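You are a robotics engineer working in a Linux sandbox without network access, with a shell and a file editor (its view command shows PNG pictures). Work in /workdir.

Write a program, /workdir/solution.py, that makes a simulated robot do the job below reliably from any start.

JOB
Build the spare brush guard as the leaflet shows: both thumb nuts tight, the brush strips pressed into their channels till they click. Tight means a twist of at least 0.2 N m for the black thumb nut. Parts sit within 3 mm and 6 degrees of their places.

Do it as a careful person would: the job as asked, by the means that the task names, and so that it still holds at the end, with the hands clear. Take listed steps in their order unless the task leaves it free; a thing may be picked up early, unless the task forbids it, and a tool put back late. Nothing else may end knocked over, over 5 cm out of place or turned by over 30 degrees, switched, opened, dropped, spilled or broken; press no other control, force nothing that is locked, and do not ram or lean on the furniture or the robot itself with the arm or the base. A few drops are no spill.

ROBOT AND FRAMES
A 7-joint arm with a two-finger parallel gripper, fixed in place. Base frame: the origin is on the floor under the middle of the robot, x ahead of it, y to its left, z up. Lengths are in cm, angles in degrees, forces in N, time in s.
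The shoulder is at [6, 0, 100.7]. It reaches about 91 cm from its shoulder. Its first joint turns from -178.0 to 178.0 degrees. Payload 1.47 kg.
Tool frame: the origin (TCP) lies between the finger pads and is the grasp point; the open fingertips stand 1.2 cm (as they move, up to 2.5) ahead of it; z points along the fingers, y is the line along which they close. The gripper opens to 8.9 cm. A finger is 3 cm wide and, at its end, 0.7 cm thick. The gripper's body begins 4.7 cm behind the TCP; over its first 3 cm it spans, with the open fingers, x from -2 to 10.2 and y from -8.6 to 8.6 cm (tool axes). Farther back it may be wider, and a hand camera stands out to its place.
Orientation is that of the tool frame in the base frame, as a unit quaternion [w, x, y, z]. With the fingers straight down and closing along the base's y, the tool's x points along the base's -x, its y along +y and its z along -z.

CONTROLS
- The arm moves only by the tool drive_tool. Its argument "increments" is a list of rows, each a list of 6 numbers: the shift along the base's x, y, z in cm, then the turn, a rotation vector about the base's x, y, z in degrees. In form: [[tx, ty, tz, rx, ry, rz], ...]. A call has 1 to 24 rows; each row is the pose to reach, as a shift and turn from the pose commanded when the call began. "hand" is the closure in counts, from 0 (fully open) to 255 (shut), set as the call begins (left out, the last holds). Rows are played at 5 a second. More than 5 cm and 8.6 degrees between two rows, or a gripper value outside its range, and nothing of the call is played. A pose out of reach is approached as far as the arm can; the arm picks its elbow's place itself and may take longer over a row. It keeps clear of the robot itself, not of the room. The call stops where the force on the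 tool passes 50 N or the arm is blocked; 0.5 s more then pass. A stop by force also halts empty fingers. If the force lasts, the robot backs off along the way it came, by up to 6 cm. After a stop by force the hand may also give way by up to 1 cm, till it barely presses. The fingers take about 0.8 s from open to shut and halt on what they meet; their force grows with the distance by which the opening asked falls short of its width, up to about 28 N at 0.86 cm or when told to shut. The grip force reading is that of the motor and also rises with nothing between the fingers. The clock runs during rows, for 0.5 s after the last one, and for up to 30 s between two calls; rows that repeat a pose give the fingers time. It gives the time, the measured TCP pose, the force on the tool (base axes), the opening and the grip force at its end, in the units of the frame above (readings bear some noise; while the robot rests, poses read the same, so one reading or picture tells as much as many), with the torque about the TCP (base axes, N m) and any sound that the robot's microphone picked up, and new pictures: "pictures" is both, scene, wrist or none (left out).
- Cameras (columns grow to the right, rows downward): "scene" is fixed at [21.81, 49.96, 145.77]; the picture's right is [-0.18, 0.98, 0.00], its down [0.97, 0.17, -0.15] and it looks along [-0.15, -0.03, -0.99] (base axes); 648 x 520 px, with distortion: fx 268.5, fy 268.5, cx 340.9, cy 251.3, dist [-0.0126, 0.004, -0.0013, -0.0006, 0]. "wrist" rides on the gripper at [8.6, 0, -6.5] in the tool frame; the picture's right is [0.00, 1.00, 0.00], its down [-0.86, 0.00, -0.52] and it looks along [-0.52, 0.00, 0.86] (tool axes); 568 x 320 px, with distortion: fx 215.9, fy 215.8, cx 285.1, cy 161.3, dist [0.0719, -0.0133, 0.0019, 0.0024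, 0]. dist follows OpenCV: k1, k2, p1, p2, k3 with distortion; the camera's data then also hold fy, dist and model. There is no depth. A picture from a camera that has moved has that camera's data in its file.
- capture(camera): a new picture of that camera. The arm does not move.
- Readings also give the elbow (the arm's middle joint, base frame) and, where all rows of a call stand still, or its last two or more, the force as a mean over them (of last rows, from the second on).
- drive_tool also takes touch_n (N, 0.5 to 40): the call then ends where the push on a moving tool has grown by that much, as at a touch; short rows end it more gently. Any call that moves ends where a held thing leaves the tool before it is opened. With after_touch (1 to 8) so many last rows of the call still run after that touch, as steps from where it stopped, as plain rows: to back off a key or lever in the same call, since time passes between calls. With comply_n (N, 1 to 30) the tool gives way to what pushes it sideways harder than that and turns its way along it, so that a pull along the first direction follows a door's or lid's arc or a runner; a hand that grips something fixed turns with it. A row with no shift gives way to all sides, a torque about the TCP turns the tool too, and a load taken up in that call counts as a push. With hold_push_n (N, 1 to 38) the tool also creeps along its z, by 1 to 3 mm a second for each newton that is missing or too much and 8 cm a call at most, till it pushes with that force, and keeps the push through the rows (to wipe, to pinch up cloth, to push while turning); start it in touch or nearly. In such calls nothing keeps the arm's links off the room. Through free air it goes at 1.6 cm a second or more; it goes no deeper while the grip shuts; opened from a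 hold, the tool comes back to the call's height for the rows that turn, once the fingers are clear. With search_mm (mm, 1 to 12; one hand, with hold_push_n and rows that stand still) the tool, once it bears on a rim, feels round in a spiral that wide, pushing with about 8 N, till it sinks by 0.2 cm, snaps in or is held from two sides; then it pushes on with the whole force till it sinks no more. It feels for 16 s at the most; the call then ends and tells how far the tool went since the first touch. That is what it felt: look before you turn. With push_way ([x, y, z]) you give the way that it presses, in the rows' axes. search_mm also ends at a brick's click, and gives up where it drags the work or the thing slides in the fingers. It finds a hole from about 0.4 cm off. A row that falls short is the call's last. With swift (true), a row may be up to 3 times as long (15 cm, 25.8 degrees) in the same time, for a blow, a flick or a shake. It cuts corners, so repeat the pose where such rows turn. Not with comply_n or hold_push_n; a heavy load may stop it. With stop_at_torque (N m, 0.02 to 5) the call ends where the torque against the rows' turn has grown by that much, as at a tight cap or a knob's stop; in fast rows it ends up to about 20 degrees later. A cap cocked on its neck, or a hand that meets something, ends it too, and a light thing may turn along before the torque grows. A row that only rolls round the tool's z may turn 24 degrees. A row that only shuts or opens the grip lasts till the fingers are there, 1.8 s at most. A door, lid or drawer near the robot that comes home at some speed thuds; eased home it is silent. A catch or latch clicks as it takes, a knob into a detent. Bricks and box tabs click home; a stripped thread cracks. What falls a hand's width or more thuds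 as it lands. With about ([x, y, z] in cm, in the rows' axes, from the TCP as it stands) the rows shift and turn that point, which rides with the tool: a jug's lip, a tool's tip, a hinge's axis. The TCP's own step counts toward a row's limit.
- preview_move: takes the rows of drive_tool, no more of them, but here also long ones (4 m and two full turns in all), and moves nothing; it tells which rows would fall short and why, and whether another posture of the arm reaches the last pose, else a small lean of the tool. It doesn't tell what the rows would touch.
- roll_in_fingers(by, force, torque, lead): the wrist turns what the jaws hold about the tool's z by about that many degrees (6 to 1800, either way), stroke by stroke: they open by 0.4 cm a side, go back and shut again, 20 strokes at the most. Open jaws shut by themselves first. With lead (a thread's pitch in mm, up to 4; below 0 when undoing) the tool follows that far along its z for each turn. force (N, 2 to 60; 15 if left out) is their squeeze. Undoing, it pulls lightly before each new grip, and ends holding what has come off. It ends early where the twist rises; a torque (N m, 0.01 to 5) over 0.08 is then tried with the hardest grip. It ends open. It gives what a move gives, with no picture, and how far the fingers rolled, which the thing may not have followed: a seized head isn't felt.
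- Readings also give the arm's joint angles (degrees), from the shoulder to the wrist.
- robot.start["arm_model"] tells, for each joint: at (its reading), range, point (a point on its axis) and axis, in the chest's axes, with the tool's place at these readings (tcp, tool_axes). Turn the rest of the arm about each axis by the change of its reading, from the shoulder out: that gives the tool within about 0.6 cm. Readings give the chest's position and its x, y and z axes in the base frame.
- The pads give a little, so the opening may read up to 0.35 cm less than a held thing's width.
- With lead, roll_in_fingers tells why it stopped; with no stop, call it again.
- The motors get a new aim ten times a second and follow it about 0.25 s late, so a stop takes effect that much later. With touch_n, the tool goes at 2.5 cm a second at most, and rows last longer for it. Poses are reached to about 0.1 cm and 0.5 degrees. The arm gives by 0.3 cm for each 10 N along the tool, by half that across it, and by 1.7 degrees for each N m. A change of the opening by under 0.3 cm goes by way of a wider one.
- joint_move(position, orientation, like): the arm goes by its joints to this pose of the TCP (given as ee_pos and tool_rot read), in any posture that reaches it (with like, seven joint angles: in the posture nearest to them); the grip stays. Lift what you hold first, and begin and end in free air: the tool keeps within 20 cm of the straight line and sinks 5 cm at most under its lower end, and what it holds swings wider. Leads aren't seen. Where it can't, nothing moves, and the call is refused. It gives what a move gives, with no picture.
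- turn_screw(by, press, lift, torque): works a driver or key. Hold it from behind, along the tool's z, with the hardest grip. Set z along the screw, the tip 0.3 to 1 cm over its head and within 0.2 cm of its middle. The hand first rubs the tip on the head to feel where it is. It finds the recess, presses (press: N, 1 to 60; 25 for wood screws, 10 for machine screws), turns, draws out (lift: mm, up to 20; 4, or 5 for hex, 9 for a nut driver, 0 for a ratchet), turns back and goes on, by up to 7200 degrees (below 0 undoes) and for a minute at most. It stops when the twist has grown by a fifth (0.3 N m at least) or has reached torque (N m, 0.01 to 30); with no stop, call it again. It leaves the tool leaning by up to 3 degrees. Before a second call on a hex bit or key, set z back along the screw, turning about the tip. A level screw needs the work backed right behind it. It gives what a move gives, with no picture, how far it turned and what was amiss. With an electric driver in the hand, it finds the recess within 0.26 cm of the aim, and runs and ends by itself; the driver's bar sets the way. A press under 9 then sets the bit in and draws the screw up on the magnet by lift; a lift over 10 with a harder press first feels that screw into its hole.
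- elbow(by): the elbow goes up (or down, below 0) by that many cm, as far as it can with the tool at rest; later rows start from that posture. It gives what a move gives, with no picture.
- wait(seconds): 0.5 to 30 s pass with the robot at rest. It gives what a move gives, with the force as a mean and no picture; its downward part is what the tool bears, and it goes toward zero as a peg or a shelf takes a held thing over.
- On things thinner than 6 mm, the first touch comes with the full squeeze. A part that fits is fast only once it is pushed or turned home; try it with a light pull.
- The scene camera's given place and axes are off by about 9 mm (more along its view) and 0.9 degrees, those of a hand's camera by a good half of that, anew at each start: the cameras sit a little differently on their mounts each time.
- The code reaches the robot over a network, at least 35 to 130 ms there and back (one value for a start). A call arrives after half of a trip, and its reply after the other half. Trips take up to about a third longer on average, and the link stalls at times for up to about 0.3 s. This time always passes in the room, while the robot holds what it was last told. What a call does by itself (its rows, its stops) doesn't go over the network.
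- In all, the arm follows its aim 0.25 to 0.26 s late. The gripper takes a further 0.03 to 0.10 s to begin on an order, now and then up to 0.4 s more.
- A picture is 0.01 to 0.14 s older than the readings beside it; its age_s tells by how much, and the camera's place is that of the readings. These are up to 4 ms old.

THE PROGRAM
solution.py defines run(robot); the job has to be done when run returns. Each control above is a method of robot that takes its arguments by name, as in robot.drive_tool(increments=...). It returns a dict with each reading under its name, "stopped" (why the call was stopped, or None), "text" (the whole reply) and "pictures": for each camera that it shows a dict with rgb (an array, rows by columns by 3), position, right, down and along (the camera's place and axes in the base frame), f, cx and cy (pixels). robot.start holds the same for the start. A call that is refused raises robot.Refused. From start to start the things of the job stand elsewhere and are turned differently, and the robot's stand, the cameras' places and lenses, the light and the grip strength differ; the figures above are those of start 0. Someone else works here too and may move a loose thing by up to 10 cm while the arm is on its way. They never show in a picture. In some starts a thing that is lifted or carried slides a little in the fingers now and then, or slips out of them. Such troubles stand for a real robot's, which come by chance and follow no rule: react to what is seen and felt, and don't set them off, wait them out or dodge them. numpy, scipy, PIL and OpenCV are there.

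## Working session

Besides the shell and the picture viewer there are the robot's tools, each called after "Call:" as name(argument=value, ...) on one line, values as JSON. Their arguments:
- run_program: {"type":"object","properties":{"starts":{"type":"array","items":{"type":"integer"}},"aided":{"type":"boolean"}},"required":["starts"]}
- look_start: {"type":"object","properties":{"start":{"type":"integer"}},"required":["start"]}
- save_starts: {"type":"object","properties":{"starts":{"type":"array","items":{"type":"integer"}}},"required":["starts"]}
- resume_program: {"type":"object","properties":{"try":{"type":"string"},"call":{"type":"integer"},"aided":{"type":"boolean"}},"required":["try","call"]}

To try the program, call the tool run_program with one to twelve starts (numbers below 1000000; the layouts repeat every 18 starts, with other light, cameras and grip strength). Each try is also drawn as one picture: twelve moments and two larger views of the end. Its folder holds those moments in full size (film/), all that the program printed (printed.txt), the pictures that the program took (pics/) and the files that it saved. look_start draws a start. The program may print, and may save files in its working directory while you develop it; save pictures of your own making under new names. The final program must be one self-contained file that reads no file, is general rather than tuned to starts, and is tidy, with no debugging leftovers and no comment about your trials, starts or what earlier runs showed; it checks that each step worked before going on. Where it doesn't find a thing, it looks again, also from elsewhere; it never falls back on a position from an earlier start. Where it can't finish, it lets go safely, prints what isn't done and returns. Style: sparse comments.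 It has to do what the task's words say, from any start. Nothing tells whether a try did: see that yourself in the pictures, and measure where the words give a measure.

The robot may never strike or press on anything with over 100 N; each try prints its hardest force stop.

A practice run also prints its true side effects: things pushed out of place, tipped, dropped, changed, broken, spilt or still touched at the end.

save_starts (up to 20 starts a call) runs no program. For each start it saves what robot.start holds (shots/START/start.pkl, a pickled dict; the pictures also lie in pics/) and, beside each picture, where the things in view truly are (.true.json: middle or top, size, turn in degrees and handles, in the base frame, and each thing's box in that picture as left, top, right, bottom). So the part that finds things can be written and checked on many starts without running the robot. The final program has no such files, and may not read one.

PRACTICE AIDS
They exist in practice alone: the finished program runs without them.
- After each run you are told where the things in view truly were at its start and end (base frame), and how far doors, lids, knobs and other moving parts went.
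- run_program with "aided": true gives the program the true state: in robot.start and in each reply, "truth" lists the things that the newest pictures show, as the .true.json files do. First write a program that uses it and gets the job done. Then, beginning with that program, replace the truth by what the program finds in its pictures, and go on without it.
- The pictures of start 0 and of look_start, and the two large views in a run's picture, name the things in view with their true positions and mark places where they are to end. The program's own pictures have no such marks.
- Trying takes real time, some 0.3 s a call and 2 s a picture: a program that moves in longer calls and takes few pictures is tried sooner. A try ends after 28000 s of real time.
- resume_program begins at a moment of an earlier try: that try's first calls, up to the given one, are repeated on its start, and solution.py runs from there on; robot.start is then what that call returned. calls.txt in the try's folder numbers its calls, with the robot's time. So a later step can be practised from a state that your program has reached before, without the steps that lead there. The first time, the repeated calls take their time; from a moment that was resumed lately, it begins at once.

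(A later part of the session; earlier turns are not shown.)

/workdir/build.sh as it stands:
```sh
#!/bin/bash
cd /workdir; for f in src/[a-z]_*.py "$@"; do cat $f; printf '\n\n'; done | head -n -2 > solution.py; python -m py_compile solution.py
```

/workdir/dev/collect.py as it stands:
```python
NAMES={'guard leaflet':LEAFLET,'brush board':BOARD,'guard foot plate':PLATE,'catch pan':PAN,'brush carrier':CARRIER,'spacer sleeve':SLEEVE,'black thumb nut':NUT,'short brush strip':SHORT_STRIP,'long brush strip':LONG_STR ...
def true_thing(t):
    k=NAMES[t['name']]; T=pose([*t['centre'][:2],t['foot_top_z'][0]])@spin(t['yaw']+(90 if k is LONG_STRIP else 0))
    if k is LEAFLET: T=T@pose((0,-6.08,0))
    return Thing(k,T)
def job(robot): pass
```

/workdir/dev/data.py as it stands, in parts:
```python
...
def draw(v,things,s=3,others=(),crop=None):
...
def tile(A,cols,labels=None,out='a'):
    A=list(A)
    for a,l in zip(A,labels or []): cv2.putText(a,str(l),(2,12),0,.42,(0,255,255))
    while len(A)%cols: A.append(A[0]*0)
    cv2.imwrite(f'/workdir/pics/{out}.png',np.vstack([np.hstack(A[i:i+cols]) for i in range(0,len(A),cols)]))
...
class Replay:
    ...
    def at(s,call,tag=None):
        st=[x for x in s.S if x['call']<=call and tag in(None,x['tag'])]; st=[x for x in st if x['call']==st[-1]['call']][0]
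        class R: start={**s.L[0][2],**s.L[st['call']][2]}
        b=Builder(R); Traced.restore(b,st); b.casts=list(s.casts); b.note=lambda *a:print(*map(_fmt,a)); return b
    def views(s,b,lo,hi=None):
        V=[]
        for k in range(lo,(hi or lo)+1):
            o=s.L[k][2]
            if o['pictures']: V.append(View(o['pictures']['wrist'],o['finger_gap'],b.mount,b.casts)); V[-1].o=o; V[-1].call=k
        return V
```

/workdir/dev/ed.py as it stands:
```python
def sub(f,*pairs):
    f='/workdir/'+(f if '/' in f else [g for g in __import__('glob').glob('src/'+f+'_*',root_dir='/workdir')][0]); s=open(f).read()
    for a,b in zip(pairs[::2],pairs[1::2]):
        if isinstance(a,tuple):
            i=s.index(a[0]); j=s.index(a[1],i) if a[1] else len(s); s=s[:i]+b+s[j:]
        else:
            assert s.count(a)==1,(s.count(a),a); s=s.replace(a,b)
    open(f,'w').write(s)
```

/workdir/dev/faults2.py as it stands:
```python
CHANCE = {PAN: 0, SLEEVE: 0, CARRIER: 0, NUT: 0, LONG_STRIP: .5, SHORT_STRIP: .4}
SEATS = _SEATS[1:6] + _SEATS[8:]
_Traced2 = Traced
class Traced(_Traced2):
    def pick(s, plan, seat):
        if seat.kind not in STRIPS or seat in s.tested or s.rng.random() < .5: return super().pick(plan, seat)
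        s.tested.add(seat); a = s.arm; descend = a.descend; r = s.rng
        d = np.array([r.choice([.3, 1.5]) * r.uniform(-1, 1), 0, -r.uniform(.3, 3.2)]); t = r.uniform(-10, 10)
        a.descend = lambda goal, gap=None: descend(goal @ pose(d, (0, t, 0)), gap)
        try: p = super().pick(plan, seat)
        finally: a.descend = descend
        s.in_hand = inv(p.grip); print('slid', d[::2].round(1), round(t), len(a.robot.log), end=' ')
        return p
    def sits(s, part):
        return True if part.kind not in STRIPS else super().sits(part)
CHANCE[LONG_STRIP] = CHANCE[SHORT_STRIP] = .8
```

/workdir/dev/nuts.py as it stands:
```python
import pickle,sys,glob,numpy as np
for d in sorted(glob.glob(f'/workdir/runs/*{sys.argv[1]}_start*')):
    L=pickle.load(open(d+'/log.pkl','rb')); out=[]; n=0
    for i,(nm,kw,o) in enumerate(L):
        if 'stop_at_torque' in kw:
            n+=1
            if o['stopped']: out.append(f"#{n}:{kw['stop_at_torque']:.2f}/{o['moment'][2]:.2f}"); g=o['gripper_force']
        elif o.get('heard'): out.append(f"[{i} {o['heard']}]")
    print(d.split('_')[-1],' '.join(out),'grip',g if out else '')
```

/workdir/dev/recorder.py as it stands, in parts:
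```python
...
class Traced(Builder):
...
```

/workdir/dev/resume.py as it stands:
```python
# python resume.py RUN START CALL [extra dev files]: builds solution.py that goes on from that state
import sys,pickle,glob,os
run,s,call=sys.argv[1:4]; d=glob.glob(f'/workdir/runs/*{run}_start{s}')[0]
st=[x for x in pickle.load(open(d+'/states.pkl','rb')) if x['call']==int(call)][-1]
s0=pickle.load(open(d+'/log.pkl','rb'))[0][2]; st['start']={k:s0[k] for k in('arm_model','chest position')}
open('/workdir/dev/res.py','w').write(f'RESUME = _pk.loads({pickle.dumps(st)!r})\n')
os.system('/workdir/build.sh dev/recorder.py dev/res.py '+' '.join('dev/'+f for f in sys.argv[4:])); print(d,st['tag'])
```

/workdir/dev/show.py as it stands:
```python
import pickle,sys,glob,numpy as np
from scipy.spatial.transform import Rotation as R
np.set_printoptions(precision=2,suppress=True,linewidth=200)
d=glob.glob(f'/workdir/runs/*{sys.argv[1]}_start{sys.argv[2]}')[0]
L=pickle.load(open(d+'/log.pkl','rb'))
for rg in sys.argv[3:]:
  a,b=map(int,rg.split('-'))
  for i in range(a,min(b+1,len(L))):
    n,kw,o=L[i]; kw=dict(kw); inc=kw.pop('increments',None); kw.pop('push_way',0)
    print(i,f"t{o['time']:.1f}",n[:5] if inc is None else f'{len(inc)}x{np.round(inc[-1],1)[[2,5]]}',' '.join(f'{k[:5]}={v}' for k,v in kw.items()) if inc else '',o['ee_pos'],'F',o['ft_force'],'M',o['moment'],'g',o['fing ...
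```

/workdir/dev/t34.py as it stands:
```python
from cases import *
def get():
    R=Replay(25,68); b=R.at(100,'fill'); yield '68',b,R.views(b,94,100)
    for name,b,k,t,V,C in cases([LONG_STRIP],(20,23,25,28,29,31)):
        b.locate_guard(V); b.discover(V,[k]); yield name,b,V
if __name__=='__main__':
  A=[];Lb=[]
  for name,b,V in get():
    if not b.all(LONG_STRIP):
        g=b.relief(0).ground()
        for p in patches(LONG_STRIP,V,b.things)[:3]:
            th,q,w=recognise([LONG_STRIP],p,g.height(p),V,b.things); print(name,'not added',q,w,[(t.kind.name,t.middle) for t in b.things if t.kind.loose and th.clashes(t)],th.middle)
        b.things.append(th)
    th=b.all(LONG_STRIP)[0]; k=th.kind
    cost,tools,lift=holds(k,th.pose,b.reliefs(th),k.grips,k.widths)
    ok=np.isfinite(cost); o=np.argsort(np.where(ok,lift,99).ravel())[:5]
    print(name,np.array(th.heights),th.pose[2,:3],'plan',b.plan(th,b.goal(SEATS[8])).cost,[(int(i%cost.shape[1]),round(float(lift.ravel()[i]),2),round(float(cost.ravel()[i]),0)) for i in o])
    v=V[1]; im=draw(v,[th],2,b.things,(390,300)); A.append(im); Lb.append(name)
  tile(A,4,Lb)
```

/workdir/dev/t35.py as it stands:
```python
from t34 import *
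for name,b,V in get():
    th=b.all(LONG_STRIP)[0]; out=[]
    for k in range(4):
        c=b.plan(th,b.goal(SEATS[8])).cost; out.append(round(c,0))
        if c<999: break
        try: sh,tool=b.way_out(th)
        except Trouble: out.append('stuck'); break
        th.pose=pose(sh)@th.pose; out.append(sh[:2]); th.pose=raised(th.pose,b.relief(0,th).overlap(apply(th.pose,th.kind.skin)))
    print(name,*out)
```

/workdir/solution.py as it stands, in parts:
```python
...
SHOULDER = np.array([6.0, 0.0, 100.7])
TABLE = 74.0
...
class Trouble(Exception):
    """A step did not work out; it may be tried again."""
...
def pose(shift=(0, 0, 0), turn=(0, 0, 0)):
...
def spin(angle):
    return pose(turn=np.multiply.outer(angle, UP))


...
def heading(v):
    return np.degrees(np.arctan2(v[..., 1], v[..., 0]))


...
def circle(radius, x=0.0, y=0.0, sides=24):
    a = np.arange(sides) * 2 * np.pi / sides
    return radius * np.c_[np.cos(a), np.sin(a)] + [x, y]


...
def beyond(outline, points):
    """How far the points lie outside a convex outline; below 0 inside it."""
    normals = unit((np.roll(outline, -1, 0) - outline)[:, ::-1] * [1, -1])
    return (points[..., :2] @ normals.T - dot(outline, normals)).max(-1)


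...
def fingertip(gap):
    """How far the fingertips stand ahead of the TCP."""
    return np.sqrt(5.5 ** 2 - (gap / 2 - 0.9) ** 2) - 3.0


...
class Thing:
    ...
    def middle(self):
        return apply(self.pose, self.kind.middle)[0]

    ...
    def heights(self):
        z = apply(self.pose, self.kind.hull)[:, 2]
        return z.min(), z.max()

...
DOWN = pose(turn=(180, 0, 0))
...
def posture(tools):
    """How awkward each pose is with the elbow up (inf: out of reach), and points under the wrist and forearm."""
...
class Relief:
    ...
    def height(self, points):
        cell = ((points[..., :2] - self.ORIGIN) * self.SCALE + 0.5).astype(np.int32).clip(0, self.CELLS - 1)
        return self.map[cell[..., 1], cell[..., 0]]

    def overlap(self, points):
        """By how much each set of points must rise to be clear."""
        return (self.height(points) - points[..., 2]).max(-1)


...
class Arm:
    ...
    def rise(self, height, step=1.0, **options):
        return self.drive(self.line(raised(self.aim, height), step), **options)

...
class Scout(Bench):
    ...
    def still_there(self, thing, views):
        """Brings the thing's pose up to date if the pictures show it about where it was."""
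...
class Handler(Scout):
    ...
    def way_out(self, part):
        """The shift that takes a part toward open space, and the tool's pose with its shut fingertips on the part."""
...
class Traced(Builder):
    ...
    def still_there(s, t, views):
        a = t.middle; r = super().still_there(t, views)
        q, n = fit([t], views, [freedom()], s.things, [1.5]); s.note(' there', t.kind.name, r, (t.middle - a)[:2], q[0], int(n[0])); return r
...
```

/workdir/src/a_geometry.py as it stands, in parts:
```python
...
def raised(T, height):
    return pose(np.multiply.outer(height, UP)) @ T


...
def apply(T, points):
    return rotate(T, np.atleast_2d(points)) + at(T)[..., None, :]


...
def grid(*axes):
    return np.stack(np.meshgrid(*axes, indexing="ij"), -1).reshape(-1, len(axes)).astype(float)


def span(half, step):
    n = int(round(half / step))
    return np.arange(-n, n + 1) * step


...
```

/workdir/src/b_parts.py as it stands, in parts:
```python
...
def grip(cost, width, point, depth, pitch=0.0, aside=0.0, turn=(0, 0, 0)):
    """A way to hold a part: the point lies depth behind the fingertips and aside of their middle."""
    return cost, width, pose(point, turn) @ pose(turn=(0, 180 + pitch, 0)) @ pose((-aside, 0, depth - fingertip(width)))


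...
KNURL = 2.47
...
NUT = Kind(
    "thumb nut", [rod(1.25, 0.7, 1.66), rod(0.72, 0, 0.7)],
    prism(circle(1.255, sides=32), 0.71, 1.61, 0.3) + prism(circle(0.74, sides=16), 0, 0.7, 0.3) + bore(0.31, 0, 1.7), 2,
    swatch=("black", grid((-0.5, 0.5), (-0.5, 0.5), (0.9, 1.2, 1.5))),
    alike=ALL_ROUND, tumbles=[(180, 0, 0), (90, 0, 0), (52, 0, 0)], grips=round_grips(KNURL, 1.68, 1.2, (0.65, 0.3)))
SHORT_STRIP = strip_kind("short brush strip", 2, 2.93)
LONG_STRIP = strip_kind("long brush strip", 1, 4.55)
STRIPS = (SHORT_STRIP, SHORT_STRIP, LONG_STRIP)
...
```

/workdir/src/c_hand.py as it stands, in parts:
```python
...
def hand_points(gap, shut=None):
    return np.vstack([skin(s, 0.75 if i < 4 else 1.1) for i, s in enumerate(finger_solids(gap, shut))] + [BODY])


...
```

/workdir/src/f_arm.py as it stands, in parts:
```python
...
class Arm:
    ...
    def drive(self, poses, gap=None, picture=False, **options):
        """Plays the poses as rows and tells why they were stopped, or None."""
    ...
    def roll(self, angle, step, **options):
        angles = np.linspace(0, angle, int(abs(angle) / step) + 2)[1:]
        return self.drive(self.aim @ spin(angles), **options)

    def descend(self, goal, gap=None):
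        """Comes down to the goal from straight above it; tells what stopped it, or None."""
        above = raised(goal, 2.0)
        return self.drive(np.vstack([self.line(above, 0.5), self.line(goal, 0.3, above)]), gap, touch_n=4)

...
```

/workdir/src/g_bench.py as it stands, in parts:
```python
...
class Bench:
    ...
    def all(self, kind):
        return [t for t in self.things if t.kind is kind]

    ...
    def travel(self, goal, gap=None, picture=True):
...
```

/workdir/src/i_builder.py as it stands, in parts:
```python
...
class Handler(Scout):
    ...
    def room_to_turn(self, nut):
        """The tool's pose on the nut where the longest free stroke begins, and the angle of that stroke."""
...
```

Call:
resume_program(try="025_start68", call=100, aided=true)

```text
start 68: the program ran to its end; ended at 380 s after 101 calls; force stops 0; side effects: none; picture: runs/027_start68/film.png
truly, at the start (base frame, cm): guard foot plate middle [42.1, 46.2, 76.6], turned -52.0 degrees; catch pan middle [13.2, 51.8, 74.8], turned 73.0 degrees; spacer sleeve middle [26.0, 41.9, 75.0], turned -77.0 degrees; spacer sleeve middle [30.7, 34.6, 75.0], turned 64.0 degrees; spacer sleeve middle [56.1, 15.4, 75.6], turned -165.0 degrees; spacer sleeve middle [63.0, 33.5, 75.0], turned -141.0 degrees; brush carrier middle [26.9, 60.2, 74.7], turned -56.0 degrees; black thumb nut middle [36.2, 31.4, 74.8], turned -21.0 degrees; black thumb nut middle [44.5, 24.2, 75.4], turned 155.0 degrees; long brush strip middle [54.7, 30.0, 77.9], turned -134.0 degrees; short brush strip middle [49.9, 27.2, 77.9], turned -44.0 degrees; short brush strip middle [57.8, 19.6, 77.9], turned -44.0 degrees; guard leaflet middle [52.6, 58.3, 88.7], turned -45.0 degrees
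truly, at the end (base frame, cm): guard foot plate middle [42.1, 46.2, 76.6], turned -52.0 degrees; catch pan middle [13.2, 51.8, 74.8], turned 73.0 degrees; spacer sleeve middle [49.5, 43.4, 76.2], turned 130.0 degrees; brush carrier middle [42.2, 46.3, 77.9], turned -52.0 degrees; black thumb nut middle [36.2, 31.4, 74.8], turned -21.0 degrees; black thumb nut middle [47.3, 27.0, 75.4], turned 147.0 degrees; long brush strip middle [54.1, 35.4, 75.7], turned -97.0 degrees; short brush strip middle [55.1, 30.6, 76.5], turned -50.0 degrees; short brush strip middle [59.8, 20.5, 77.9], turned -52.0 degrees; guard leaflet middle [52.6, 58.3, 88.7], turned -45.0 degrees; brush board middle [54.4, 23.3, 74.6], turned -52.0 degrees
5 t210 TROUBLE there is no room to grip the long brush strip
17 t236 fingers met something beside the long brush strip
28 t262 fingers met something beside the long brush strip
40 t281 fingers met something beside the long brush strip
52 t300 fingers met something beside the long brush strip
64 t319 fingers met something beside the long brush strip
76 t339 fingers met something beside the long brush strip
88 t358 fingers met something beside the long brush strip
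100 t377 fingers met something beside the long brush strip
Stopped, because the fingers met something beside the long brush strip. Not done: long brush strip.
real 110 cpu 18
```

```bash
cd /workdir/dev && python show.py 27 68 2-5 13-17 25-28 | cut -c1-170; grep "found\|plan" ../runs/027_start68/notes.txt | head -12| cut -c1-170; python - <<'E'
from data import *
R=Replay(27,68); A=[];Lb=[]
for c in (7,9,11,14,21,26):
    while not R.L[c][2]['pictures']: c+=1
    b=R.at(c+3,'view'); v=R.views(b,c)[0]; A.append(cv2.resize(draw(v,[t for t in b.things if t.kind in STRIPS],2)[0:640,150:1000],(520,390))); Lb.append(c)
    print(c,[(t['name'][:7],t['centre'],t['tilt']) for t in v.o['truth'] if 'strip' in t['name'] or 'board' in t['name']])
tile(A,3,Lb)
E
```

```text
2 t201.2 4x[-4.2  0. ] hand=255 [49.25, 33.31, 81.98] F [-0.4, 0.0, 0.9] M [0.01, 0.0, 0.0] g 0.01   
3 t204.5 14x[-4.1  0. ] touch=2.5 [49.43, 33.36, 78.59] F [1.2, 0.5, 1.9] M [0.02, -0.01, 0.0] g 0.01 in row 14: the force on the tool changed b  
4 t208.9 19x[ 0. -0.] hold_=3 [56.27, 36.21, 78.48] F [-1.5, -0.4, 3.9] M [-0.01, 0.07, 0.02] g 0.01   
5 t210.1 3x[3. 0.]  [56.31, 36.18, 81.34] F [0.2, 0.7, -0.6] M [0.02, 0.01, 0.02] g 0.01   
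13 t228.7 1x[ 3. -0.]  [56.87, 33.87, 97.75] F [1.0, 0.7, -0.7] M [0.01, -0.01, 0.01] g 8.84   
14 t232.0 joint  [53.81, 35.55, 86.98] F [-0.4, -1.0, -0.4] M [-0.03, -0.02, -0.01] g 8.84   
15 t233.5 5x[-6.  0.] hand=0 pictu=wrist [54.14, 35.47, 81.76] F [1.4, -2.0, 10.4] M [-0.51, 0.15, 0.05] g 8.99   
16 t234.6 12x[-4.  -1.1] touch=4 hand=38 [54.2, 35.47, 81.71] F [0.5, 0.9, -0.8] M [-0.01, -0.02, -0.01] g 7.64 in row 2: the force on the tool changed by  
17 t236.3 2x[2. 0.]  [54.23, 35.58, 83.88] F [0.2, 0.3, -0.2] M [0.02, 0.0, -0.03] g 7.59   
25 t257.4 joint  [53.83, 35.75, 86.08] F [0.1, 0.5, -0.1] M [-0.02, 0.01, -0.03] g 8.88   
26 t258.7 4x[-5.  0.] hand=0 pictu=wrist [53.89, 35.63, 81.05] F [-0.5, 0.0, -0.1] M [0.01, 0.04, -0.02] g 8.88   
27 t261.4 12x[-4.   0.7] touch=4 hand=38 [53.85, 35.74, 78.38] F [-0.5, 0.0, 2.1] M [-0.05, 0.06, -0.01] g 7.58 in row 10: the force on the tool changed b  
28 t262.3 2x[2. 0.]  [53.75, 35.72, 80.25] F [0.6, -0.3, 0.2] M [0.01, 0.0, 0.01] g 7.58   
0 t196 plan long brush strip inf [ 49.35  33.08  75.48  93.41  -4.55 182.23] stop None
12 t221 found long brush strip 0.65 [53.92 35.28 75.37] [-0.05 -0.99  0.15]
12 t221 found short brush strip 0.82 [59.71 20.44 77.83] [0. 0. 1.]
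12 t221 plan long brush strip 72.38 [53.76 35.54 77.06 -8.66 -5.39 -2.73] stop (array([25.5, 37.8, 74.5]), array([0.86, 0.51, 0.  ]))
23 t246 found board 0.96 [54.33 23.34 74.6 ] [0. 0. 1.]
23 t246 found thumb nut 0.98 [47.17 26.94 75.38] [0. 0. 1.]
23 t246 plan long brush strip 73.10 [53.8  35.78 77.06 -9.13 -4.55 -8.13] stop (array([25.5, 37.8, 74.5]), array([0.86, 0.51, 0.  ]))
35 t272 plan long brush strip 73.09 [53.82 35.77 77.06 -9.13 -4.56 -8.09] stop (array([25.5, 37.8, 74.5]), array([0.86, 0.51, 0.  ]))
47 t291 plan long brush strip 73.10 [53.85 35.8  77.06 -9.13 -4.55 -8.13] stop (array([25.5, 37.8, 74.5]), array([0.86, 0.51, 0.  ]))
59 t310 plan long brush strip 73.10 [53.82 35.79 77.06 -9.14 -4.53 -8.24] stop (array([25.5, 37.8, 74.5]), array([0.86, 0.51, 0.  ]))
71 t329 plan long brush strip 73.10 [53.85 35.78 77.06 -9.11 -4.59 -7.84] stop (array([25.5, 37.8, 74.5]), array([0.86, 0.51, 0.  ]))
83 t348 plan long brush strip 73.10 [53.84 35.79 77.06 -9.13 -4.56 -8.07] stop (array([25.5, 37.8, 74.5]), array([0.86, 0.51, 0.  ]))
8 [('long br', [53.9, 35.1, 75.6], 80), ('short b', [53.0, 29.1, 77.9], 0), ('short b', [59.7, 20.5, 77.9], 0), ('brush b', [54.4, 23.3, 74.6], 0)]
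10 [('long br', [53.9, 35.1, 75.6], 80), ('short b', [53.0, 29.1, 77.9], 0), ('short b', [59.7, 20.5, 77.9], 0), ('brush b', [54.4, 23.3, 74.6], 0)]
12 [('long br', [53.9, 35.1, 75.6], 80), ('short b', [53.0, 29.1, 77.9], 0), ('short b', [59.7, 20.5, 77.9], 0), ('brush b', [54.4, 23.3, 74.6], 0)]
15 [('long br', [53.9, 35.1, 75.6], 80), ('short b', [53.2, 29.3, 78.0], 5), ('short b', [59.7, 20.5, 77.9], 0), ('brush b', [54.4, 23.3, 74.6], 0)]
21 [('long br', [54.0, 35.3, 75.7], 88), ('short b', [55.1, 30.6, 76.5], 79), ('short b', [59.7, 20.5, 77.9], 0), ('brush b', [54.4, 23.3, 74.6], 0)]
26 [('long br', [54.0, 35.3, 75.7], 88), ('short b', [55.1, 30.6, 76.5], 79), ('short b', [59.7, 20.5, 77.9], 0), ('brush b', [54.4, 23.3, 74.6], 0)]
```

View /workdir/pics/a.png

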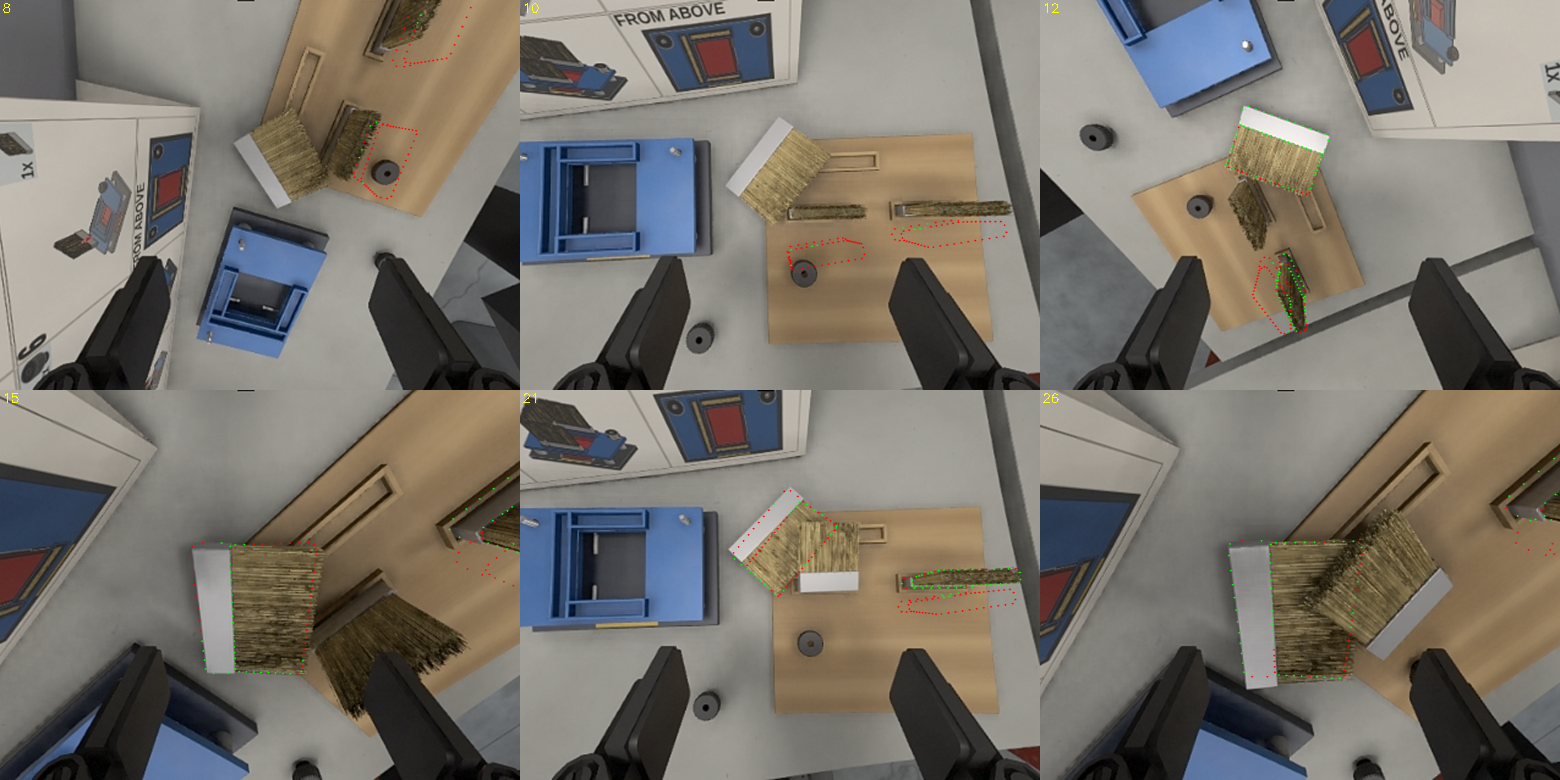

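```bash
cd /workdir/dev && cat > e8.py <<'E'
from ed import sub
sub('b',('    for way, x, depth in grid((-90, 90), (-0.45','    return grips\n'),
'''    for way, x, pitch, depth in grid((-90, 90), span(0.9, 0.45), span(40, 20), (0.25, -0.15)):
        cost, aside = 12 + 8 * abs(x) + abs(pitch) / 10 - 10 * depth, -1.25 * np.sign(pitch)
        grips.append(grip(cost, 6.55, (x * half, 0, 3.28), depth, pitch, aside, (way, 0, 0)))
        if half < 3.5:
            grips.append(grip(cost, 2 * half, (0, 0, 2.8 + 2.5 * x), depth, way + pitch, aside, (0, 0, 90)))
''')
E
python e8.py; python - <<'E'
from data import *
# lowest fingertip point relative to the strip's mid plane for the flat grips
for k in (LONG_STRIP,SHORT_STRIP):
    T=k.rests[1]; out=[]
    for c,w,g in zip(k.grip_costs,k.widths,k.grips):
        t=T@g
        if t[2,2]<-.42 and abs(t[2,1])<.3: out.append((round(w,1),round(apply(t,hand_points(w))[:,2].min(),1)))
    print(len(k.grips),sorted(set((float(a),float(b)) for a,b in out)))
E
time python t35.py
```

```text
124 [(6.6, -4.5), (6.6, -1.6), (6.6, -0.6), (6.6, -0.3), (6.6, 0.1), (6.6, 0.2), (6.6, 0.3), (6.6, 0.5), (6.6, 0.6), (6.6, 0.7)]
230 [(5.9, -4.4), (5.9, -1.5), (5.9, -0.5), (5.9, -0.2), (5.9, 0.1), (5.9, 0.2), (5.9, 0.5), (5.9, 0.6), (5.9, 0.7), (6.6, -4.5), (6.6, -1.6), (6.6, -0.6), (6.6, -0.3), (6.6, 0.1), (6.6, 0.2), (6.6, 0.3), (6.6, 0.5), (6.6, 0.6), (6.6, 0.7)]
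68 61.0
20/183 54.0
23/146 inf [-6.93 -2.87] 73.0
25/189 62.0
28/183 59.0
29/143 84.0
31/185 53.0
real	0m16.673s
user	0m16.453s
sys	0m0.325s
```

```bash
cd /workdir/dev && cat > e9.py <<'E'
from ed import sub
sub('h','''            if near and norm(thing.middle[:2] - place[:2]) < 15 and not self.still_there(thing, near):
''','''            reach = 15 if thing.kind.round or len(near) < 2 else 26
            if near and norm(thing.middle[:2] - place[:2]) < reach and not self.still_there(thing, near):
''')
sub('g','        self.area = None\n','        self.area = None\n        self.balked = []\n',
'''        stops, onward = [None]''','''        for tool in self.balked:
            take += 20 * ((abs(tools - tool) * [4, 4, 4, 1]).max((2, 3)) < 1)
        stops, onward = [None]''')
sub('i',('    def way_out','    def drag_clear'),
'''    def way_out(self, part):
        """A shift toward open space for a part on the bare table, and the tool's pose with its fingertips on the part."""
        relief, kind = self.relief(0.2, part), part.kind
        top = np.r_[part.middle[:2], part.heights[1] + fingertip(0)]
        tools = pose(top) @ spin(heading(top - SHOULDER) + np.array(sorted(span(120, 15), key=abs))) @ DOWN
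        body, hand = apply(part.pose, kind.skin), hand_points(0)
        shifts = np.vstack([np.c_[circle(far, sides=16), np.zeros(16)] for far in (2.5, 5, 7.5)])
        around = np.vstack([circle(kind.radius + far, *top[:2]) for far in (0, 2, 4, 7)])
        crowding = np.minimum(relief.height(around + shifts[:, None, :2]) - TABLE, 8).mean(1)
        for shift in shifts[np.argsort(crowding + np.maximum(beyond(self.area, top + shifts) + kind.radius, 0))]:
            steps = np.linspace(0, 1, 12)[:, None, None] * shift
            if relief.height(top + steps).max() > TABLE or relief.overlap(body + steps).max() > 0.4:
                continue
            for tool, strain, limbs in zip(tools, *posture(tools)):
                if strain < 9 and relief.overlap(np.vstack([apply(tool, hand), limbs]) + steps).max() < -0.5:
                    return shift, tool
        raise Trouble(f"the {kind.name} lies where the fingers cannot get at it")

''',
'''            arm.rise(2.0)
            raise Trouble(f"the fingers met''','''            self.balked.append(tool)
            arm.rise(2.0)
            raise Trouble(f"the fingers met''')
E
python e9.py; python t35.py; awk '$1>=160 && $1<=185' ../runs/025_start67/notes.txt | cut -c1-150;  python resume.py 25 68 100 faults.py faults2.py; echo 'CHANCE[LONG_STRIP] = CHANCE[SHORT_STRIP] = 0; Traced.pick = _Traced.pick; SEATS = SEATS[:6]' >> ../solution.py
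```

```text
68 61.0
20/183 54.0
23/146 inf stuck
25/189 62.0
28/183 59.0
29/143 84.0
31/185 53.0
162 t339  there brush carrier True [-0.09 -0.04] 0.88 218
162 t339 inspect short brush strip 0.68 [-0.   -0.01  0.07] 1.19
162 t339 fill 7
162 t339 plan short brush strip 0.13 [ 45.68  23.91  78.19   0.     0.   -41.4 ] stop None
165 t345  there short brush strip False [0. 0.] 0.17 46
170 t354  there brush carrier True [0.   0.02] 0.88 295
170 t354  there board True [0.01 0.03] 1.00 271
170 t354  there short brush strip False [0. 0.] 0.18 138
170 t354  there thumb nut True [-0.01  0.03] 0.99 153
170 t354 found short brush strip 0.61 [43.65 21.73 75.1 ] [-0.61 -0.7  -0.36]
170 t354 TROUBLE the short brush strip is not where it was
176 t367  there brush carrier True [ 0.03 -0.02] 0.85 273
176 t367  there board True [ 0.01 -0.04] 0.99 282
176 t367  there thumb nut True [ 0.01 -0.03] 1.00 150
176 t367  there short brush strip True [ 0.02 -0.03] 0.78 86
176 t367 fill 7
176 t367 plan short brush strip 60.59 [ 43.38  21.45  77.38  15.17 -14.91  48.67] stop (array([47.94, 14.96, 75.05]), array([ 0.27, -0.96,  0.  ]))
178 t371  there short brush strip True [-0.07 -0.19] 0.90 30
178 t371 plan short brush strip 60.55 [ 43.32  21.25  77.38  15.57 -14.5   50.19] stop (array([47.94, 14.96, 75.05]), array([ 0.27, -0.96,  0.  ]))
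179 t372  there short brush strip True [0.04 0.02] 0.83 30
183 t382  in hand [0. 0. 0.] [0. 0. 0.] (array([0.33]), array([30.]))
/workdir/runs/025_start68 fill
```

Call:
resume_program(try="025_start68", call=100, aided=true)

```text
start 68: the program ran to its end; ended at 358 s after 65 calls; force stops 0; side effects: none; picture: runs/028_start68/film.png
truly, at the start (base frame, cm): guard foot plate middle [42.1, 46.2, 76.6], turned -52.0 degrees; catch pan middle [13.2, 51.8, 74.8], turned 73.0 degrees; spacer sleeve middle [26.0, 41.9, 75.0], turned -77.0 degrees; spacer sleeve middle [30.7, 34.6, 75.0], turned 64.0 degrees; spacer sleeve middle [56.1, 15.4, 75.6], turned -165.0 degrees; spacer sleeve middle [63.0, 33.5, 75.0], turned -141.0 degrees; brush carrier middle [26.9, 60.2, 74.7], turned -56.0 degrees; black thumb nut middle [36.2, 31.4, 74.8], turned -21.0 degrees; black thumb nut middle [44.5, 24.2, 75.4], turned 155.0 degrees; long brush strip middle [54.7, 30.0, 77.9], turned -134.0 degrees; short brush strip middle [49.9, 27.2, 77.9], turned -44.0 degrees; short brush strip middle [57.8, 19.6, 77.9], turned -44.0 degrees; guard leaflet middle [52.6, 58.3, 88.7], turned -45.0 degrees
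truly, at the end (base frame, cm): guard foot plate middle [42.1, 46.2, 76.6], turned -52.0 degrees; catch pan middle [13.2, 51.8, 74.8], turned 73.0 degrees; spacer sleeve middle [49.5, 43.4, 76.2], turned 130.0 degrees; brush carrier middle [41.0, 46.2, 77.9], turned -59.0 degrees; black thumb nut middle [36.2, 31.4, 74.8], turned -21.0 degrees; black thumb nut middle [44.4, 24.2, 75.4], turned 156.0 degrees; long brush strip middle [39.0, 49.5, 81.2], turned 121.0 degrees; short brush strip middle [49.8, 27.2, 77.9], turned -44.0 degrees; short brush strip middle [57.7, 19.6, 77.9], turned -44.0 degrees; guard leaflet middle [52.6, 58.3, 88.7], turned -45.0 degrees; brush board middle [52.0, 21.6, 74.6], turned -44.0 degrees
4 t205 long brush strip is not in the fingers
The brush guard is built.
real 144 cpu 8
```

```bash
cd /workdir/dev && grep -v there ../runs/028_start68/notes.txt | tail -8 | cut -c1-170; python show.py 28 68 52-64 | cut -c1-190; cat > track.py <<'E'
from data import *
R=Replay(sys.argv[1],sys.argv[2]); seen=[]
for c,(n,kw,o) in enumerate(R.L):
    if o['pictures']:
        for t in o['truth']:
            if any(w in t['name'] for w in sys.argv[3:]):
                old=[s for s in seen if s[0]==t['name'] and norm(np.subtract(s[1],t['centre']))<.25]
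                if old: old[0][3]=c
                else: seen.append([t['name'],t['centre'],c,c,t['tilt']])
for s in seen: print(*s)
E
python track.py 28 68 carrier; python track.py 25 67 short
```

```text
39 t284 plan long brush strip 16.74 [ 27.33  39.45  80.31   0.4  -45.   180.51] stop None
44 t294 fill 5
46 t301  in hand [0. 0. 0.] [0. 0. 0.] (array([0.5]), array([30.]))
49 t308  in hand [0. 0. 0.] [0. 0. 0.] (array([0.53]), array([30.]))
52 t316  in hand [0. 0. 0.] [0. 0. 0.] (array([0.77]), array([30.]))
55 t323  in hand [0. 0. 0.] [0. 0. 0.] (array([0.63]), array([30.]))
60 t349 fill 5
64 t357 inspect long brush strip 0.68 [-0.01 -0.04  0.1 ] 0.65
52 t315.6 10x[ -8.4 -17. ] pictu=wrist [37.86, 48.35, 89.26] F [0.4, 0.5, -1.4] M [0.03, 0.0, -0.01] g 1.03   
53 t318.5 9x[ 8.4 -2.3] pictu=wrist [40.17, 45.3, 97.61] F [0.5, -0.6, -0.3] M [-0.02, 0.0, -0.01] g 1.03   
54 t320.4 6x[ 0. 20.] pictu=wrist [40.6, 44.91, 97.65] F [-0.7, 0.0, -0.6] M [0.01, 0.02, 0.0] g 1.03   
55 t323.2 10x[ -8.4 -17.1] pictu=wrist [37.92, 48.46, 89.15] F [-0.7, 0.7, -0.4] M [0.0, 0.01, 0.01] g 1.03   
56 t328.0 20x[-5.9 -0.2] touch=3 [37.93, 48.48, 83.39] F [-1.9, 1.0, 1.4] M [0.07, -0.01, 0.04] g 1.03   
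57 t329.2 10x[-1.4  0. ] touch=3.5 [37.89, 48.47, 83.33] F [0.3, 1.0, -1.0] M [0.02, 0.02, 0.0] g 1.03 in row 3: the force on the tool changed by  
58 t346.2 3x[ 0. -0.] hold_=25 searc=4 [37.37, 48.51, 82.11] F [-0.4, -1.3, 1.0] M [0.03, -0.03, -0.03] g 1.03 in row 3: it sank and bears again, or is h snap [-0.51, 0.04, -0.58]
59 t347.1 1x[0. 0.] hand=197 [37.43, 48.56, 82.09] F [0.1, 0.1, 0.0] M [0.0, 0.0, 0.01] g 1.99   
60 t349.3 8x[7.8 0. ]  [37.41, 48.49, 89.8] F [0.2, 0.2, 0.6] M [0.02, 0.01, 0.0] g 1.99   
61 t351.9 joint  [38.76, 49.48, 91.24] F [-0.1, 0.0, 0.1] M [-0.03, 0.02, -0.01] g 1.99   
62 t353.2 1x[0. 0.] hand=0 pictu=wrist [38.78, 49.47, 91.23] F [0.0, -0.5, -0.8] M [0.01, -0.01, -0.01] g 8.89   
63 t355.9 joint  [39.65, 48.91, 91.22] F [-0.3, 0.2, -0.3] M [0.02, 0.01, -0.01] g 8.89   
64 t356.7 1x[ 0. -0.] hand=0 pictu=wrist [39.65, 48.89, 91.22] F [0.6, 0.9, 1.0] M [0.01, -0.02, -0.02] g 8.89   
brush carrier [42.2, 46.3, 77.9] 0 15 0
brush carrier [41.6, 46.3, 78.9] 20 55 7
brush carrier [41.0, 46.2, 77.9] 62 64 0
short brush strip [45.6, 23.9, 77.9] 0 88 0
short brush strip [53.8, 16.6, 77.9] 0 150 0
short brush strip [43.5, 21.6, 75.5] 99 179 96
short brush strip [34.6, 29.1, 86.3] 154 154 1
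short brush strip [34.5, 29.1, 81.2] 160 221 0
short brush strip [48.8, 12.0, 81.6] 183 183 74
short brush strip [48.9, 11.8, 75.1] 191 191 89
short brush strip [48.9, 11.7, 84.1] 196 196 1
short brush strip [48.9, 11.7, 77.9] 205 205 0
short brush strip [29.7, 35.7, 88.3] 210 210 0
short brush strip [29.7, 35.7, 81.2] 219 221 0
```

```bash
cd /workdir/dev && awk '$1<=24' ../runs/028_start68/notes.txt | grep -v "short\|nut\|board" | cut -c1-170; python show.py 28 68 2-5 14-21 | cut -c1-160; python track.py 28 68 long | head -4;  python - <<'E'
from data import *
R=Replay(28,68); A=[];Lb=[]
for c in (2,10,15):
    while not R.L[c][2]['pictures']: c+=1
    b=R.at(c+2,'view'); v=R.views(b,c)[0]; A.append(cv2.resize(draw(v,[t for t in b.things if t.kind in STRIPS],2)[0:640,150:1000],(520,390))); Lb.append(c)
tile(A,3,Lb)
E
```

```text
0 t196 fill 5
0 t196 plan long brush strip 60.82 [ 53.62  33.01  78.29   4.77  34.8  178.32] stop (array([31.59, 39.49, 78.55]), array([-1.  , -0.01,  0.  ]))
2 t200  there long brush strip True [0.12 0.15] 0.59 69
4 t205 TROUBLE the long brush strip is not in the fingers
13 t222  there brush carrier True [ 0.02 -0.01] 0.82 353
13 t222 found long brush strip 0.67 [47.33 35.16 75.62] [ 0.28 -0.96 -0.01]
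13 t222 fill 5
13 t222 plan long brush strip 89.65 [ 51.76  36.42  77.83   6.5  -21.18  16.02] stop (array([25.5, 37.8, 74.5]), array([0.86, 0.51, 0.  ]))
15 t229  there long brush strip True [-0.01  0.  ] 0.56 61
20 t241  in hand [0. 0. 0.] [ 0.  0. -0.] (array([0.42]), array([36.]))
2 t200.4 4x[-3.2  0. ] hand=0 pictu=wrist [53.52, 32.89, 82.25] F [-0.4, 0.0, 0.9] M [0.01, 0.0, 0.0] g 8.85   
3 t203.4 12x[-4.   0.7] touch=4 hand=38 [53.8, 33.12, 78.31] F [0.4, 0.4, 0.1] M [0.0, -0.02, 0.01] g 7.61   
4 t205.2 1x[0. 0.] hand=255 [53.9, 33.11, 78.52] F [0.1, -0.6, 4.9] M [-0.03, 0.03, 0.02] g 0.02   
5 t207.2 1x[0. 0.] hand=38 [53.92, 33.09, 78.51] F [0.4, -1.0, 0.1] M [-0.01, 0.01, 0.0] g 7.61   
14 t227.4 joint  [51.75, 36.43, 83.5] F [-0.4, 0.0, -0.5] M [0.0, 0.01, 0.02] g 8.9   
15 t228.8 4x[-1.6  0. ] hand=0 pictu=wrist [51.76, 36.42, 81.77] F [0.3, -0.2, -0.1] M [-0.03, -0.05, 0.02] g 8.9   
16 t231.8 12x[-4.  -0.1] touch=4 hand=38 [51.71, 36.4, 77.82] F [0.0, 0.8, -1.5] M [0.0, -0.01, -0.02] g 7.57   
17 t233.5 1x[ 0. -0.] hand=255 [51.74, 36.4, 77.88] F [-0.2, -0.2, -0.3] M [0.0, 0.06, 0.01] g 6.69   
18 t234.5 2x[ 1.2 -0. ]  [51.71, 36.39, 78.95] F [0.6, 0.7, -1.4] M [0.01, -0.12, -0.02] g 6.69   
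19 t240.0 24x[  3.7 104.2]  [25.9, 43.43, 82.88] F [0.0, 0.7, 0.0] M [0.01, 0.02, -0.01] g 6.69   
20 t240.8 1x[0.  0.3] pictu=wrist [25.9, 43.48, 82.79] F [-0.5, -0.1, -0.3] M [0.01, -0.01, -0.01] g 6.69   
21 t241.6 1x[0. 0.]  [25.9, 43.49, 82.79] F [-0.3, 0.7, 0.0] M [0.0, 0.02, 0.01] g 6.69   
long brush strip [49.4, 33.4, 75.5] 0 2 82
long brush strip [47.4, 35.0, 75.7] 9 15 89
long brush strip [28.2, 39.7, 79.6] 20 20 89
long brush strip [28.4, 39.6, 74.5] 29 29 89
```

View /workdir/pics/a.png

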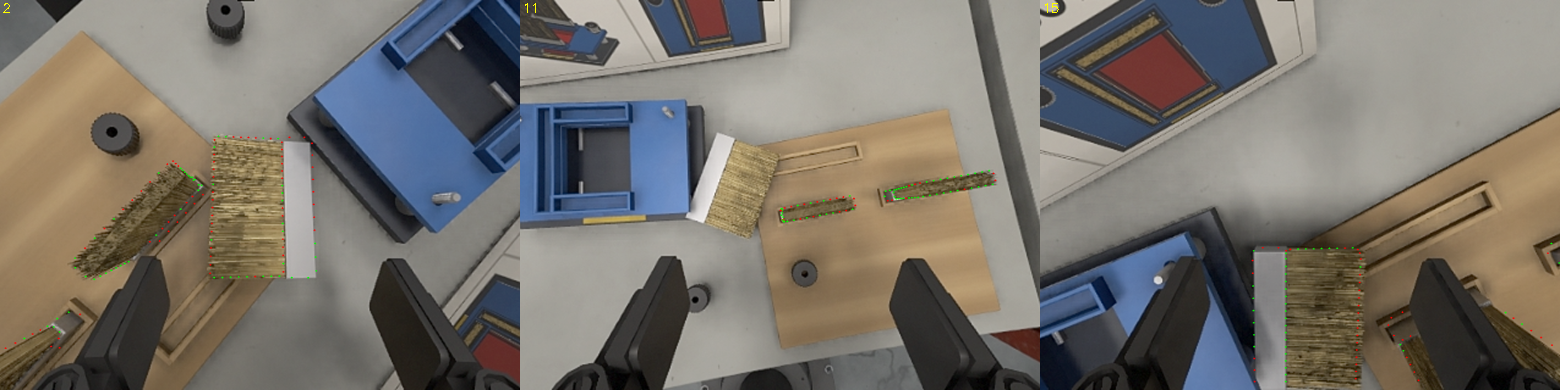

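```bash
cd /workdir/dev && python - <<'E'
from ed import sub
sub('i','''            if relief.height(top + steps).max() > TABLE or relief.overlap(body + steps).max() > 0.4:
''','''            climb = relief.overlap(body + steps).clip(0)
            if relief.height(top + steps).max() > TABLE or climb.max() > climb[0] + 0.3:
''')
E
python t35.py | grep 23/; python nuts.py 023 | cut -c1-260; grep -n "inspect thumb" ../runs/022_start48/notes.txt; cat > tight.py <<'E'
def _build(s):
    a = s.arm
    for nut in s.all(NUT):
        start, sweep = s.room_to_turn(nut); start = start @ spin(60)
        def yaw():
            a.drive(a.aim, picture=True)
            return [t['yaw'] for t in a.reply['truth'] if 'nut' in t['name'] and norm(t['centre'] - nut.middle) < 2]
        s.travel(raised(start, 3.5), KNURL + 0.9); a.descend(start); print('before', yaw()); a.drive(start, 0)
        for way in (1, -1):
            for k in range(9):
                a.drive([a.aim @ spin(way * 1.0)] * 3); m = []
                for _ in range(5): a.drive(a.aim); m.append(a.reply['moment'][2])
                print(f'{np.mean(m):.2f}', yaw(), end=' ')
            print(); a.drive(a.aim, KNURL + .9); a.drive(a.aim, 0)
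        a.drive(a.aim, KNURL + .9); a.rise(4)
Traced.build = _build
E
C=$(grep "inspect thumb" ../runs/022_start48/notes.txt | tail -1 | cut -d' ' -f1); python resume.py 22 48 $C tight.py; echo $C
```

```text
23/146 inf [-5.3 -5.3] 48.0
start36 #9:0.26/-0.16 #10:0.26/-0.22 #29:0.26/-0.15 #30:0.26/-0.21 [339 snap] [353 snap] [367 snap] grip 27.8
start42 #9:0.26/-0.11 #10:0.26/-0.12 #28:0.26/-0.13 #29:0.26/-0.24 [314 snap] [330 snap] [345 snap] grip 27.9
start44 #9:0.26/-0.19 #10:0.26/-0.06 #27:0.26/-0.23 #28:0.26/-0.09 [298 snap] [314 snap] [330 snap] grip 27.5
start51 #43:0.26/-0.16 #44:0.26/-0.17 #64:0.26/-0.22 #65:0.26/-0.21 [445 snap] [460 snap] [478 snap] grip 27.7
start52  grip 
start53 #18:0.26/-0.11 #19:0.26/-0.21 #41:0.26/-0.15 #42:0.26/-0.07 [351 snap] [366 snap] [383 snap] grip 27.6
65:254 t439 inspect thumb nut 0.92 [-0.07 -0.01  0.08] 0.54
76:316 t567 inspect thumb nut 0.80 [-0.06  0.01  0.02] 0.92
/workdir/runs/022_start48 fill
316
```

Call:
resume_program(try="022_start48", call=316, aided=true)

```text
start 48: the program ran to its end; ended at 822 s after 276 calls; force stops 0; side effects: none; picture: runs/029_start48/film.png
truly, at the start (base frame, cm): guard foot plate middle [37.4, 53.3, 76.6], turned -132.0 degrees; catch pan middle [24.9, 59.8, 74.8], turned -105.0 degrees; spacer sleeve middle [64.4, 31.7, 75.6], turned -90.0 degrees; spacer sleeve middle [45.2, 43.8, 75.0], turned -20.0 degrees; spacer sleeve middle [43.5, 26.9, 75.6], turned 80.0 degrees; spacer sleeve middle [45.7, 19.3, 75.0], turned 17.0 degrees; brush carrier middle [17.6, 73.5, 74.7], turned -136.0 degrees; black thumb nut middle [50.7, 51.0, 74.8], turned -58.0 degrees; black thumb nut middle [53.4, 16.3, 75.4], turned 138.0 degrees; long brush strip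 middle [55.7, 39.5, 77.9], turned -135.0 degrees; short brush strip middle [50.9, 36.8, 77.9], turned -45.0 degrees; short brush strip middle [58.7, 29.0, 77.9], turned -45.0 degrees; brush board middle [53.0, 31.1, 74.6], turned -45.0 degrees; guard leaflet middle [53.6, 63.2, 88.7], turned -44.0 degrees
truly, at the end (base frame, cm): guard foot plate middle [37.5, 53.3, 76.6], turned -132.0 degrees; catch pan middle [37.4, 53.2, 76.0], turned -132.0 degrees; brush carrier middle [37.5, 53.3, 77.9], turned -132.0 degrees; black thumb nut middle [35.8, 45.5, 78.6], turned -16.0 degrees; black thumb nut middle [45.0, 55.6, 78.6], turned 73.0 degrees; long brush strip middle [55.7, 39.5, 77.9], turned -135.0 degrees; short brush strip middle [50.9, 36.8, 77.9], turned -45.0 degrees; short brush strip middle [58.7, 29.0, 77.9], turned -45.0 degrees; guard leaflet middle [53.6, 63.2, 88.7], turned -44.0 degrees; brush board middle [53.0, 31.1, 74.6], turned -45.0 degrees
truly, parts that move: sample box left side turns from 90 (shut) to 0 (open) degrees: 0 at the start, 0 to 0 on the way, 0 at the end
before [74.0]
0.04 [73.0] 0.06 [73.0] 0.05 [73.0] 0.08 [73.0] 0.11 [73.0] 0.09 [72.0] 0.11 [72.0] 0.11 [71.0] 0.10 [71.0] 
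0.08 [71.0] 0.05 [71.0] 0.02 [71.0] -0.01 [71.0] -0.04 [71.0] -0.03 [71.0] -0.04 [72.0] -0.04 [72.0] -0.06 [73.0] 
before [-19.0]
-0.03 [-19.0] -0.03 [-19.0] -0.02 [-19.0] -0.00 [-19.0] 0.03 [-19.0] 0.06 [-19.0] 0.03 [-19.0] 0.08 [-20.0] 0.11 [-20.0] 
-0.00 [-20.0] 0.01 [-20.0] -0.02 [-19.0] -0.03 [-19.0] -0.04 [-19.0] -0.04 [-18.0] -0.05 [-18.0] -0.04 [-17.0] -0.05 [-16.0] 
real 429 cpu 2
```

```bash
cd /workdir/dev && python - <<'E'
from data import *
for run,s in ((22,48),(23,36),(23,53)):
    R=Replay(run,s); D={}
    for c,(n,kw,o) in enumerate(R.L):
        if o['pictures']:
            for t in o['truth']:
                if 'nut' in t['name'] and 78<t['centre'][2]<78.65: D.setdefault(round(t['centre'][0]/3),[]).append((c,t['yaw']))
    for k,v in D.items(): print(s,[(c,int(y)) for c,y in v[::3]])
print(t)
E
cat > tight.py <<'E'
def _build(s):
    a = s.arm
    for nut in s.all(NUT):
        start, sweep = s.room_to_turn(nut); start = start @ spin(60)
        def yaw():
            a.drive(a.aim, KNURL + .9, picture=True)
            return [t['yaw'] for t in a.reply['truth'] if 'nut' in t['name'] and norm(t['centre'] - nut.middle) < 2]
        s.travel(raised(start, 3.5), KNURL + 0.9); a.descend(start); print('before', yaw())
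        for angle, step, lim in ((24, 1.1, .15), (24, 1.1, .2), (40, 2, .2), (40, 2, .24), (60, 3, .28), (60, 3, .35), (-20, 2, .1), (-20, 2, .15), (-20, 2, .2), (-40, 2, .2)):
            a.drive(start, 0); st = a.roll(angle, step, stop_at_torque=lim); m = a.reply['moment'][2]
            t = heading((inv(start) @ a.aim)[:3, 0]); print(angle, step, lim, 'STOP' if st else 'no', f'hand {t:.0f} m {m}', yaw()); a.roll(-t, 20)
        a.rise(4)
Traced.build = _build
E
python resume.py 22 48 316 tight.py
```

```text
48 [(251, 73), (263, 73), (314, 74), (322, 74), (333, 74), (345, 74), (358, 74)]
48 [(314, -19), (322, -19), (333, -19), (345, -19), (358, -19)]
36 [(209, -110), (216, -110), (226, -110), (324, -110), (336, -110), (347, -110), (358, -110), (370, -110)]
36 [(324, 146), (336, 146), (347, 146), (358, 146), (370, 146)]
53 [(215, -83), (228, -83), (339, -83), (349, -83), (360, -83), (373, -83), (387, -83)]
53 [(339, 174), (349, 174), (360, 174), (373, 174), (387, 174)]
{'name': 'brush board', 'centre': [49.5, 27.6, 74.6], 'size': [22.0, 21.0, 1.2], 'yaw': -45.0, 'tilt': 0, 'foot_top_z': [74.0, 75.2]}
/workdir/runs/022_start48 fill
```

Call:
resume_program(try="022_start48", call=316, aided=true)

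```text
start 48: the program ran to its end; ended at 693 s after 93 calls; force stops 0; side effects: none; picture: runs/030_start48/film.png
truly, at the start (base frame, cm): guard foot plate middle [37.4, 53.3, 76.6], turned -132.0 degrees; catch pan middle [24.9, 59.8, 74.8], turned -105.0 degrees; spacer sleeve middle [64.4, 31.7, 75.6], turned -90.0 degrees; spacer sleeve middle [45.2, 43.8, 75.0], turned -20.0 degrees; spacer sleeve middle [43.5, 26.9, 75.6], turned 80.0 degrees; spacer sleeve middle [45.7, 19.3, 75.0], turned 17.0 degrees; brush carrier middle [17.6, 73.5, 74.7], turned -136.0 degrees; black thumb nut middle [50.7, 51.0, 74.8], turned -58.0 degrees; black thumb nut middle [53.4, 16.3, 75.4], turned 138.0 degrees; long brush strip middle [55.7, 39.5, 77.9], turned -135.0 degrees; short brush strip middle [50.9, 36.8, 77.9], turned -45.0 degrees; short brush strip middle [58.7, 29.0, 77.9], turned -45.0 degrees; brush board middle [53.0, 31.1, 74.6], turned -45.0 degrees; guard leaflet middle [53.6, 63.2, 88.7], turned -44.0 degrees
truly, at the end (base frame, cm): guard foot plate middle [37.5, 53.2, 76.6], turned -132.0 degrees; catch pan middle [37.4, 53.2, 76.0], turned -132.0 degrees; brush carrier middle [37.5, 53.3, 77.9], turned -132.0 degrees; black thumb nut middle [35.8, 45.5, 78.6], turned -21.0 degrees; black thumb nut middle [45.0, 55.6, 78.6], turned 75.0 degrees; long brush strip middle [55.7, 39.5, 77.9], turned -135.0 degrees; short brush strip middle [50.9, 36.8, 77.9], turned -45.0 degrees; short brush strip middle [58.7, 29.0, 77.9], turned -45.0 degrees; guard leaflet middle [53.6, 63.2, 88.7], turned -44.0 degrees; brush board middle [53.0, 31.1, 74.6], turned -45.0 degrees
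before [74.0]
24 1.1 0.15 STOP hand 1 m -0.06 [74.0]
24 1.1 0.2 STOP hand 3 m -0.08 [73.0]
40 2 0.2 STOP hand 2 m -0.08 [73.0]
40 2 0.24 STOP hand 4 m -0.01 [73.0]
60 3 0.28 STOP hand 5 m -0.01 [73.0]
60 3 0.35 no hand 60 m 0.01 [71.0]
-20 2 0.1 STOP hand -0 m 0.06 [73.0]
-20 2 0.15 STOP hand -0 m 0.13 [73.0]
-20 2 0.2 STOP hand -0 m -0.01 [73.0]
-40 2 0.2 STOP hand -2 m 0.08 [75.0]
before [-19.0]
24 1.1 0.15 STOP hand 7 m -0.07 [-20.0]
24 1.1 0.2 STOP hand 7 m 0.0 [-20.0]
40 2 0.2 STOP hand 7 m -0.03 [-20.0]
40 2 0.24 STOP hand 9 m -0.02 [-20.0]
60 3 0.28 STOP hand 10 m -0.05 [-20.0]
60 3 0.35 no hand 60 m 0.15 [-22.0]
-20 2 0.1 STOP hand -1 m 0.08 [-22.0]
-20 2 0.15 STOP hand -0 m 0.09 [-22.0]
-20 2 0.2 STOP hand -2 m 0.12 [-21.0]
-40 2 0.2 STOP hand -0 m -0.05 [-21.0]
real 123 cpu 1
```

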